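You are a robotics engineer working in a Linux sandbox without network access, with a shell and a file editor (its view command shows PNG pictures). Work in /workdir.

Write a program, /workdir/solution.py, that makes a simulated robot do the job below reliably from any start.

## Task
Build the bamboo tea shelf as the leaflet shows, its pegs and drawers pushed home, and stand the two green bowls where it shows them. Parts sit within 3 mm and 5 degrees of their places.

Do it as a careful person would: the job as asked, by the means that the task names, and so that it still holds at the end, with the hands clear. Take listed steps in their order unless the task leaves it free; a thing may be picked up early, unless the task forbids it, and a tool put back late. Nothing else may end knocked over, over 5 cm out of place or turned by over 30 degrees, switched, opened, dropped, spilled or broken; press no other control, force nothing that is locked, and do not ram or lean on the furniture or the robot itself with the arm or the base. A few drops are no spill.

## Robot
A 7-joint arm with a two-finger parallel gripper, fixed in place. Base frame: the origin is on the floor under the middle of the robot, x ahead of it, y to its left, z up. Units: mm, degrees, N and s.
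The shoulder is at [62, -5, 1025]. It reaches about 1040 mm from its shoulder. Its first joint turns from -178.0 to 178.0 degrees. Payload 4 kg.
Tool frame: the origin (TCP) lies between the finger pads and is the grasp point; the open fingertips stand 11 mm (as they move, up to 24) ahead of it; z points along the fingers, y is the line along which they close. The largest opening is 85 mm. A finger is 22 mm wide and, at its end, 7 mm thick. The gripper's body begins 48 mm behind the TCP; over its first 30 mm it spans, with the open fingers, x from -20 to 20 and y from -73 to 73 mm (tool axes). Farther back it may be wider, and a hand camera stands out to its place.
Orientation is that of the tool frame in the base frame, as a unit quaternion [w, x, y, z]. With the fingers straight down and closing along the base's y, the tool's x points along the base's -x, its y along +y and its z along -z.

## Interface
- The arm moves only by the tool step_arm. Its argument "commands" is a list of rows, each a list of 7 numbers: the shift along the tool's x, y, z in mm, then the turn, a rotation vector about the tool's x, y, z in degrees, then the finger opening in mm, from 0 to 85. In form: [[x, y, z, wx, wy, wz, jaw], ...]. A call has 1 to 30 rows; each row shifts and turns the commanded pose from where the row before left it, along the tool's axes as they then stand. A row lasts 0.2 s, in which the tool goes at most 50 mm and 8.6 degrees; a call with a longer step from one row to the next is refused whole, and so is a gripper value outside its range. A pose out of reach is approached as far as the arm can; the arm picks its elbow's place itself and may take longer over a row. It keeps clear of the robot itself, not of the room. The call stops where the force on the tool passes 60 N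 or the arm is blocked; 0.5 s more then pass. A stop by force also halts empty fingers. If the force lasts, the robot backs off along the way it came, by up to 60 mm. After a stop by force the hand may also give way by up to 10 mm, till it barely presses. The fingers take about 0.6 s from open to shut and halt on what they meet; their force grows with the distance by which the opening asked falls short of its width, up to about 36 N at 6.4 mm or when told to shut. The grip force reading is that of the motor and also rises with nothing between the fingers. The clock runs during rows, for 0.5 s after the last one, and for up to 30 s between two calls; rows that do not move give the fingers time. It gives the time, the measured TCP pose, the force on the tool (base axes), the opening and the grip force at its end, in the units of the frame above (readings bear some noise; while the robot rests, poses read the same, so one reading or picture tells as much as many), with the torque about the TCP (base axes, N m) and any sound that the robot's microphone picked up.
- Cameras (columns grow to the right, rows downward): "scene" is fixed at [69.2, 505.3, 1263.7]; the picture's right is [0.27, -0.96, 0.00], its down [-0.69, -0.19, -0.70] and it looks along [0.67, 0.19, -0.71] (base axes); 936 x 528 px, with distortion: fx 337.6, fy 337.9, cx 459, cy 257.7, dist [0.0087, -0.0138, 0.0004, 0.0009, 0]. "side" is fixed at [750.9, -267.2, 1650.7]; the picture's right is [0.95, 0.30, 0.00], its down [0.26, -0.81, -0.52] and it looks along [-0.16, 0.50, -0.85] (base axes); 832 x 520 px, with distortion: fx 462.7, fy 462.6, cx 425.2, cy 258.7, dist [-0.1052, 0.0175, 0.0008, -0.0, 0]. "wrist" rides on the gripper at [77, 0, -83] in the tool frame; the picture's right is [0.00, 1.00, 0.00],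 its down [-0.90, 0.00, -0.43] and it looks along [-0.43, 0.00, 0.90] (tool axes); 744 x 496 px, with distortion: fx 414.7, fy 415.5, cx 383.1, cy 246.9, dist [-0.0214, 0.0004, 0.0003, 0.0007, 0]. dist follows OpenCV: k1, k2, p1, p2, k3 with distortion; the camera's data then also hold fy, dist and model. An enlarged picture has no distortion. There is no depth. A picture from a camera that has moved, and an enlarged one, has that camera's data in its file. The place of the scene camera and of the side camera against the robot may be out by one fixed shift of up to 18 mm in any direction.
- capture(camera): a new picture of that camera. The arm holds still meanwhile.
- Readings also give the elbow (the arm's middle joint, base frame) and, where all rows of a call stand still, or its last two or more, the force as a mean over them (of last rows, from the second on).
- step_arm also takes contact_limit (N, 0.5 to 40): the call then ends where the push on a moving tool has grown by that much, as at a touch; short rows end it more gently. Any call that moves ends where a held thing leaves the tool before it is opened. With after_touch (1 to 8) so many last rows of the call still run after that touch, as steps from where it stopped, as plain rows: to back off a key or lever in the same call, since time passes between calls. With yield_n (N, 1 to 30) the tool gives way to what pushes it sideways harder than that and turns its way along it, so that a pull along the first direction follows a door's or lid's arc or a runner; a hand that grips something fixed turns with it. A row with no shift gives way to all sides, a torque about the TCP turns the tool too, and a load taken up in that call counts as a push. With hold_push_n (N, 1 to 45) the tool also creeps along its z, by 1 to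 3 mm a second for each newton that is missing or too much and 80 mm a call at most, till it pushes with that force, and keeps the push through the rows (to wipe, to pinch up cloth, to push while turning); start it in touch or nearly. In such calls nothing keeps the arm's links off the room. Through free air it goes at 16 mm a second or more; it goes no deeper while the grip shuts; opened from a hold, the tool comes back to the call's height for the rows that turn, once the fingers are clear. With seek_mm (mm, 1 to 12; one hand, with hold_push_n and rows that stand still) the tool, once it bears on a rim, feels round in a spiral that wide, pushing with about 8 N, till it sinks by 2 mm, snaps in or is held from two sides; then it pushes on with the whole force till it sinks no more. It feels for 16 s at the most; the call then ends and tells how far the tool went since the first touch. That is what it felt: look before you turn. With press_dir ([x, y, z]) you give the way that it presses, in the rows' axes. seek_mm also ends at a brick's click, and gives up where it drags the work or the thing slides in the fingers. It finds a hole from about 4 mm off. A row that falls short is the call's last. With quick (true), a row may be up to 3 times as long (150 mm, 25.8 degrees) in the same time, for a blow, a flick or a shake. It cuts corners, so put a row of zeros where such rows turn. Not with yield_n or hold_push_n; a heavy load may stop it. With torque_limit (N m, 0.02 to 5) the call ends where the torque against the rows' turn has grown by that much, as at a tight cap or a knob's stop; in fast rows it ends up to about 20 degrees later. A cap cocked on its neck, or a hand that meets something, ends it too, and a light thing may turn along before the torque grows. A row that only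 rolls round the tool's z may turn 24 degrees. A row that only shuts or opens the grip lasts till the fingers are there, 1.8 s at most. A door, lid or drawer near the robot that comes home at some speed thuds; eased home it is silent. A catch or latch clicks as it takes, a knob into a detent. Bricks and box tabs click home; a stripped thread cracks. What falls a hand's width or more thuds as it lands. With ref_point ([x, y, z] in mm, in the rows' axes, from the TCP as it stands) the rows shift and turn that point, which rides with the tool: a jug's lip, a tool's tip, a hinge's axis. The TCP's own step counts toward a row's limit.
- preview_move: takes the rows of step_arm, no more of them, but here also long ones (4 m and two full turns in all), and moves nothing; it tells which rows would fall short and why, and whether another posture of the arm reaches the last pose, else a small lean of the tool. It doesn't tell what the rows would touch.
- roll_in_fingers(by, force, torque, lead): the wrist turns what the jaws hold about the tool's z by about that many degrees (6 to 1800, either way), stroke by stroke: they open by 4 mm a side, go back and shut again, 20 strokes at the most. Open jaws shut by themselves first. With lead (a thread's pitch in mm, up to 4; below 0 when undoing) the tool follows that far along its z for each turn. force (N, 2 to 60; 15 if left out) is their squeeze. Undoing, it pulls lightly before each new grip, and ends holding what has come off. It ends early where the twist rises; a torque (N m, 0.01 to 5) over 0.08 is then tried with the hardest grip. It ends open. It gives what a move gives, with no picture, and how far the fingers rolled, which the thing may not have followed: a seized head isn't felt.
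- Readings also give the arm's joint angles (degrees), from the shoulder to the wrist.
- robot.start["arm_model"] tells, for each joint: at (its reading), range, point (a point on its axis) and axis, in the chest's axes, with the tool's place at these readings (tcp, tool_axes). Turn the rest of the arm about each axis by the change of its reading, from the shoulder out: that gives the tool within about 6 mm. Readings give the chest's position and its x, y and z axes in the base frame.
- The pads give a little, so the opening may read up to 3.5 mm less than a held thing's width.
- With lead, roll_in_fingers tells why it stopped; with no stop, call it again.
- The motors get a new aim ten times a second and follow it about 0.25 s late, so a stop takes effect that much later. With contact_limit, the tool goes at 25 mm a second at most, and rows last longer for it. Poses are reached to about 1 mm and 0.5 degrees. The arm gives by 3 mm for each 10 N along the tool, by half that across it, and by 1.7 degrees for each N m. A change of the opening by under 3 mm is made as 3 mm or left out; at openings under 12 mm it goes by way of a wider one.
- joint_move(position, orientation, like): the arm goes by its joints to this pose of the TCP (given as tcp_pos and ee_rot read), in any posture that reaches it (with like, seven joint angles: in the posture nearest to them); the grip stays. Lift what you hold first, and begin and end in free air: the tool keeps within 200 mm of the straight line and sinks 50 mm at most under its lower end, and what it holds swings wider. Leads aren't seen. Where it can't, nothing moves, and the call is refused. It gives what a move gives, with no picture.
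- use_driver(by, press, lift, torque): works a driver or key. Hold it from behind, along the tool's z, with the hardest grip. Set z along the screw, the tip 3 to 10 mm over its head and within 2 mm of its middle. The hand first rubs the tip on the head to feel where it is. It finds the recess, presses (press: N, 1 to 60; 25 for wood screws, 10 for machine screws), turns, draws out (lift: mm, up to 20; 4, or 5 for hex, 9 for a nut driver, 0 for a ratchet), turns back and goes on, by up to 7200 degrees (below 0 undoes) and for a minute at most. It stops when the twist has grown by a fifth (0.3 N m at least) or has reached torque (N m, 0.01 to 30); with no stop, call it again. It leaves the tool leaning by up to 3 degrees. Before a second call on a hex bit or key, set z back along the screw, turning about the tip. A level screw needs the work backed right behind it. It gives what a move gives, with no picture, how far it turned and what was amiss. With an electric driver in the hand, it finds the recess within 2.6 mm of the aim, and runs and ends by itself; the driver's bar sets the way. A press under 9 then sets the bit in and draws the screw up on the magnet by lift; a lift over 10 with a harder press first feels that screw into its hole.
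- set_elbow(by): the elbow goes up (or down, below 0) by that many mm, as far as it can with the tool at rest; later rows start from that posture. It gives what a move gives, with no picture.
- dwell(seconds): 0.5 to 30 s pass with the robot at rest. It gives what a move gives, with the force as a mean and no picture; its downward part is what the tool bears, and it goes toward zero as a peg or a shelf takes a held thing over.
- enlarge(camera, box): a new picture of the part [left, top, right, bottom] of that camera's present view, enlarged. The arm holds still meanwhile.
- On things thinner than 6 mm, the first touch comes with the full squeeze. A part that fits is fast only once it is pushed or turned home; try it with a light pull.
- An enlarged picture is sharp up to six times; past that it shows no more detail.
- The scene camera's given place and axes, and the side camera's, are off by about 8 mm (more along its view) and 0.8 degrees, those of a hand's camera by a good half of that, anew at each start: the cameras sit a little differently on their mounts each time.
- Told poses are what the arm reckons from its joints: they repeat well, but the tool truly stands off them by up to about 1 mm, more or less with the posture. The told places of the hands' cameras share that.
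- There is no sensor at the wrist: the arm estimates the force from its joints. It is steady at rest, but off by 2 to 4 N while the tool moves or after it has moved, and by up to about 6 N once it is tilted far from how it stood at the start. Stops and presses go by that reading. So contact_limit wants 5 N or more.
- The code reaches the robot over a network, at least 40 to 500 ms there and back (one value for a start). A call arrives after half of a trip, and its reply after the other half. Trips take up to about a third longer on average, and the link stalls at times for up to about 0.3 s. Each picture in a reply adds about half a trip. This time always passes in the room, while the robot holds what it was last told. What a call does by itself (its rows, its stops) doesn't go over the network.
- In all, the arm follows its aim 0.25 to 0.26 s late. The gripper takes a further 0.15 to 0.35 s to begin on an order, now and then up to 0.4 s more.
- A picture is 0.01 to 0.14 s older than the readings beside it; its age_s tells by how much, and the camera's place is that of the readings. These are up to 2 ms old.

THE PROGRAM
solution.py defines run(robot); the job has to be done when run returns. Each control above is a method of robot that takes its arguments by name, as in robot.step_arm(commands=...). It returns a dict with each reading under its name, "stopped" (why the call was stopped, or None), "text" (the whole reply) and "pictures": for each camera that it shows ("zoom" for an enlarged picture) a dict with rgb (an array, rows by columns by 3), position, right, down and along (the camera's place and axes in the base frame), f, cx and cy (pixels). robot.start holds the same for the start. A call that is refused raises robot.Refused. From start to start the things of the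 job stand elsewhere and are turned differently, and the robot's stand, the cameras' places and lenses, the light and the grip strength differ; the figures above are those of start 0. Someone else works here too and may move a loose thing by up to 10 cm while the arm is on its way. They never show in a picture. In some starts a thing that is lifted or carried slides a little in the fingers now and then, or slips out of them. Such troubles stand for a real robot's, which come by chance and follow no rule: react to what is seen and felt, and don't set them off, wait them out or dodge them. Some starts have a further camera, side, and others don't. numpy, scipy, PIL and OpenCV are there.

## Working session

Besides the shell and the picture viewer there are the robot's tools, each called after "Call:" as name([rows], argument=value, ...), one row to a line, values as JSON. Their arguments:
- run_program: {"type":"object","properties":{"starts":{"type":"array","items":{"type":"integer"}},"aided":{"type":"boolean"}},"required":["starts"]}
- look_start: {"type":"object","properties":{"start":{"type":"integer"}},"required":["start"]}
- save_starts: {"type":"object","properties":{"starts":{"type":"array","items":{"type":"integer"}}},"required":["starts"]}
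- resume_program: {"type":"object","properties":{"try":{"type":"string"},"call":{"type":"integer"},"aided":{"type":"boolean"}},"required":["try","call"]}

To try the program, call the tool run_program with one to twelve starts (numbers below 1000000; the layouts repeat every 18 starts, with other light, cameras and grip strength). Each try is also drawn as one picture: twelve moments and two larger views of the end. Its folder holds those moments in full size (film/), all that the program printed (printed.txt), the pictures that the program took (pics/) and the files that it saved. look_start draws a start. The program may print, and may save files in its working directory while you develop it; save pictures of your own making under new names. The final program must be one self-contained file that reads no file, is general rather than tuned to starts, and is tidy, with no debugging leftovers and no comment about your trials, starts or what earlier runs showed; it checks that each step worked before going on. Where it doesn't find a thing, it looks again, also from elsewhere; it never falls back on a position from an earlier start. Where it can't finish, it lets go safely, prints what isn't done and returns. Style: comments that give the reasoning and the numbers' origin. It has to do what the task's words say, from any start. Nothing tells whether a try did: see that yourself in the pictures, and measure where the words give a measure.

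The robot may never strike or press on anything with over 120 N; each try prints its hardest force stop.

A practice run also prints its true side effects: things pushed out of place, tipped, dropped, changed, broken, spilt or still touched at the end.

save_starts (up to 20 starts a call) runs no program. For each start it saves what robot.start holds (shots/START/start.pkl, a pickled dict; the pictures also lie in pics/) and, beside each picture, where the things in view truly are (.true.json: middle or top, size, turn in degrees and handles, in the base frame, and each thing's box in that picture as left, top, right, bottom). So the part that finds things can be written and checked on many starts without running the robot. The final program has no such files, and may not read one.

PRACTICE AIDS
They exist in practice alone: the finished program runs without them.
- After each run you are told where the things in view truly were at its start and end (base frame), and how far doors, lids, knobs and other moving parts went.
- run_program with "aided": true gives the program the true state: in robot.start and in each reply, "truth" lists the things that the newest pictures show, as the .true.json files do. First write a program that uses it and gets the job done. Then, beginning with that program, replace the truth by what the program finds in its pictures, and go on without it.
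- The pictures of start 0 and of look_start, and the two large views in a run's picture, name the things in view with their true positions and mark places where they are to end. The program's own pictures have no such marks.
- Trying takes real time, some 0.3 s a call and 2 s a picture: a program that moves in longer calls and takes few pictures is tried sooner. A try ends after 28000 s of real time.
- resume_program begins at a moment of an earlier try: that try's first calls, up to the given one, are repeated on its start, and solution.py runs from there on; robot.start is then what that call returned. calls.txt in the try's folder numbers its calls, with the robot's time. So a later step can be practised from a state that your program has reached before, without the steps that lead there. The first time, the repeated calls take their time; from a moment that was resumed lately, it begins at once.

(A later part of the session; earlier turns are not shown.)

View /workdir/runs/038_start74/film.png

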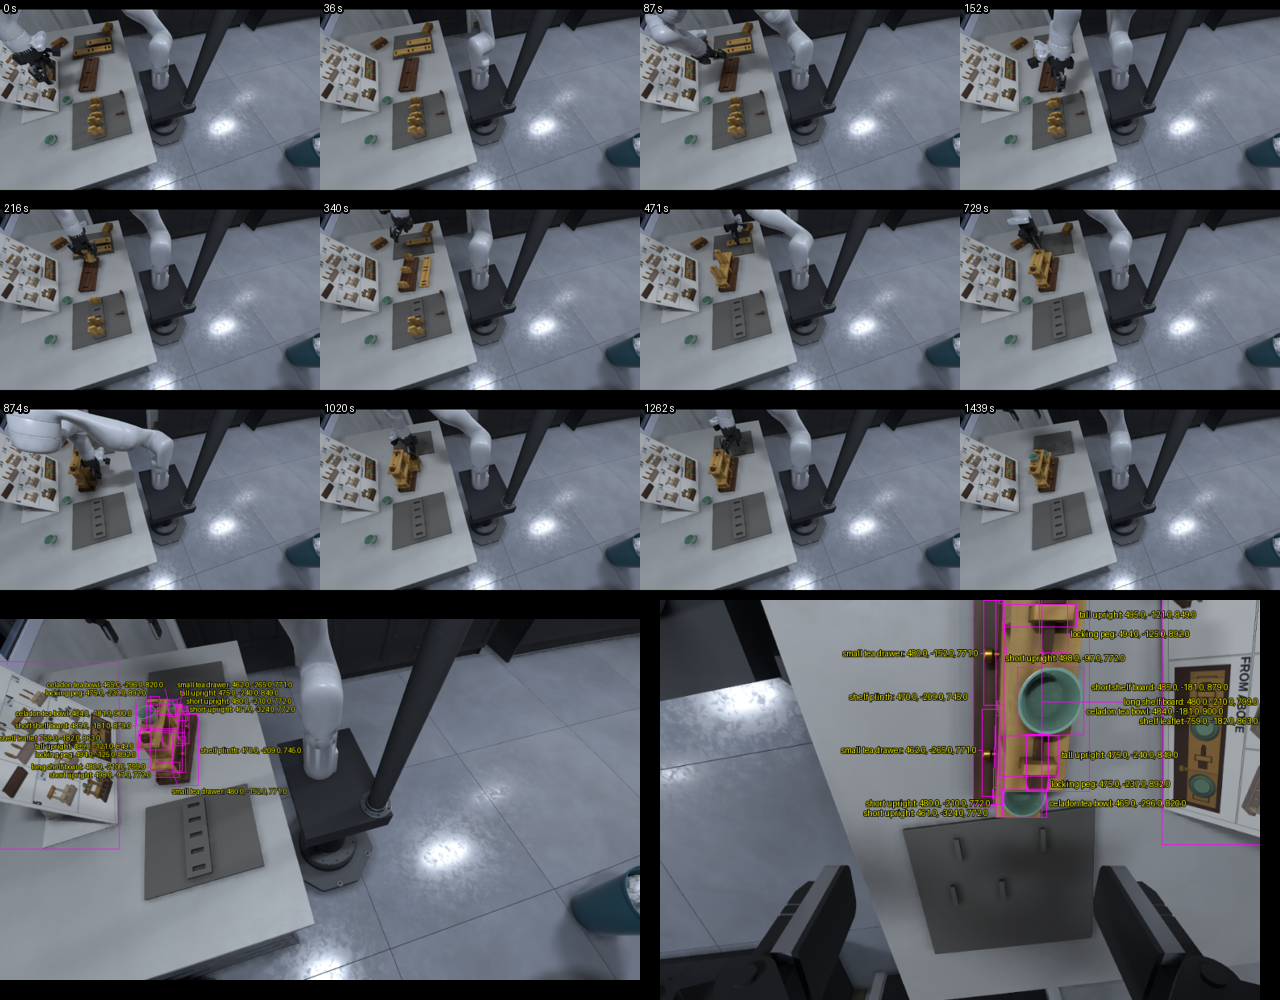

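```bash
cd /workdir && kill 13661; python3 -m py_compile solution.py && echo compiles; echo "--- file access / truth / debug words:"; grep -nEi "open\(|imwrite|imread|pickle|np\.(save|load)|truth|debug|\btrial|earlier run|start [0-9]|practice|TODO" solution.py | head -20; echo "--- imports:"; grep -nE "^(import|from) " solution.py; echo "--- troubles in run 038:"; for d in runs/038_start*; do echo "== $d"; cat $d/printed.txt; done; md5sum solution.py
```

```text
compiles
--- file access / truth / debug words:
--- imports:
9:import collections
10:import contextlib
11:import functools
12:import itertools
14:import cv2
15:import numpy as np
16:from scipy import ndimage
17:from scipy.spatial import ConvexHull, cKDTree
18:from scipy.spatial.transform import Rotation
--- troubles in run 038:
== runs/038_start50
The tea shelf is built and the bowls stand on it.
== runs/038_start51
Trouble: the drawer, or something next to it, is not where it was.
The tea shelf is built and the bowls stand on it.
== runs/038_start52
The tea shelf is built and the bowls stand on it.
== runs/038_start53
Trouble: the fingers did not close on the bowl.
The tea shelf is built and the bowls stand on it.
== runs/038_start54
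The tea shelf is built and the bowls stand on it.
== runs/038_start55
Trouble: the part left the fingers.
The tall upright has slipped out of the fingers.
Trouble: the part left the fingers.
The short board has slipped out of the fingers.
The tea shelf is built and the bowls stand on it.
== runs/038_start57
The tea shelf is built and the bowls stand on it.
== runs/038_start58
Trouble: the part left the fingers.
The drawer has slipped out of the fingers.
Trouble: the fingers did not close on the bowl.
The tea shelf is built and the bowls stand on it.
== runs/038_start61
Trouble: the part left the fingers.
The tall upright has slipped out of the fingers.
Trouble: the part left the fingers.
The tall upright has slipped out of the fingers.
The tea shelf is built and the bowls stand on it.
== runs/038_start64
The tea shelf is built and the bowls stand on it.
== runs/038_start66
The tea shelf is built and the bowls stand on it.
== runs/038_start74
Trouble: the part left the fingers.
The short upright has slipped out of the fingers.
Trouble: the part left the fingers.
The long board has slipped out of the fingers.
Trouble: the part left the fingers.
The peg has slipped out of the fingers.
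Trouble: the fingers met something on the way to the drawer.
Trouble: the drawer is not at its place.
The tea shelf is built and the bowls stand on it.
de56ddbee8c4abcf870c92339c12da8b  solution.py
```

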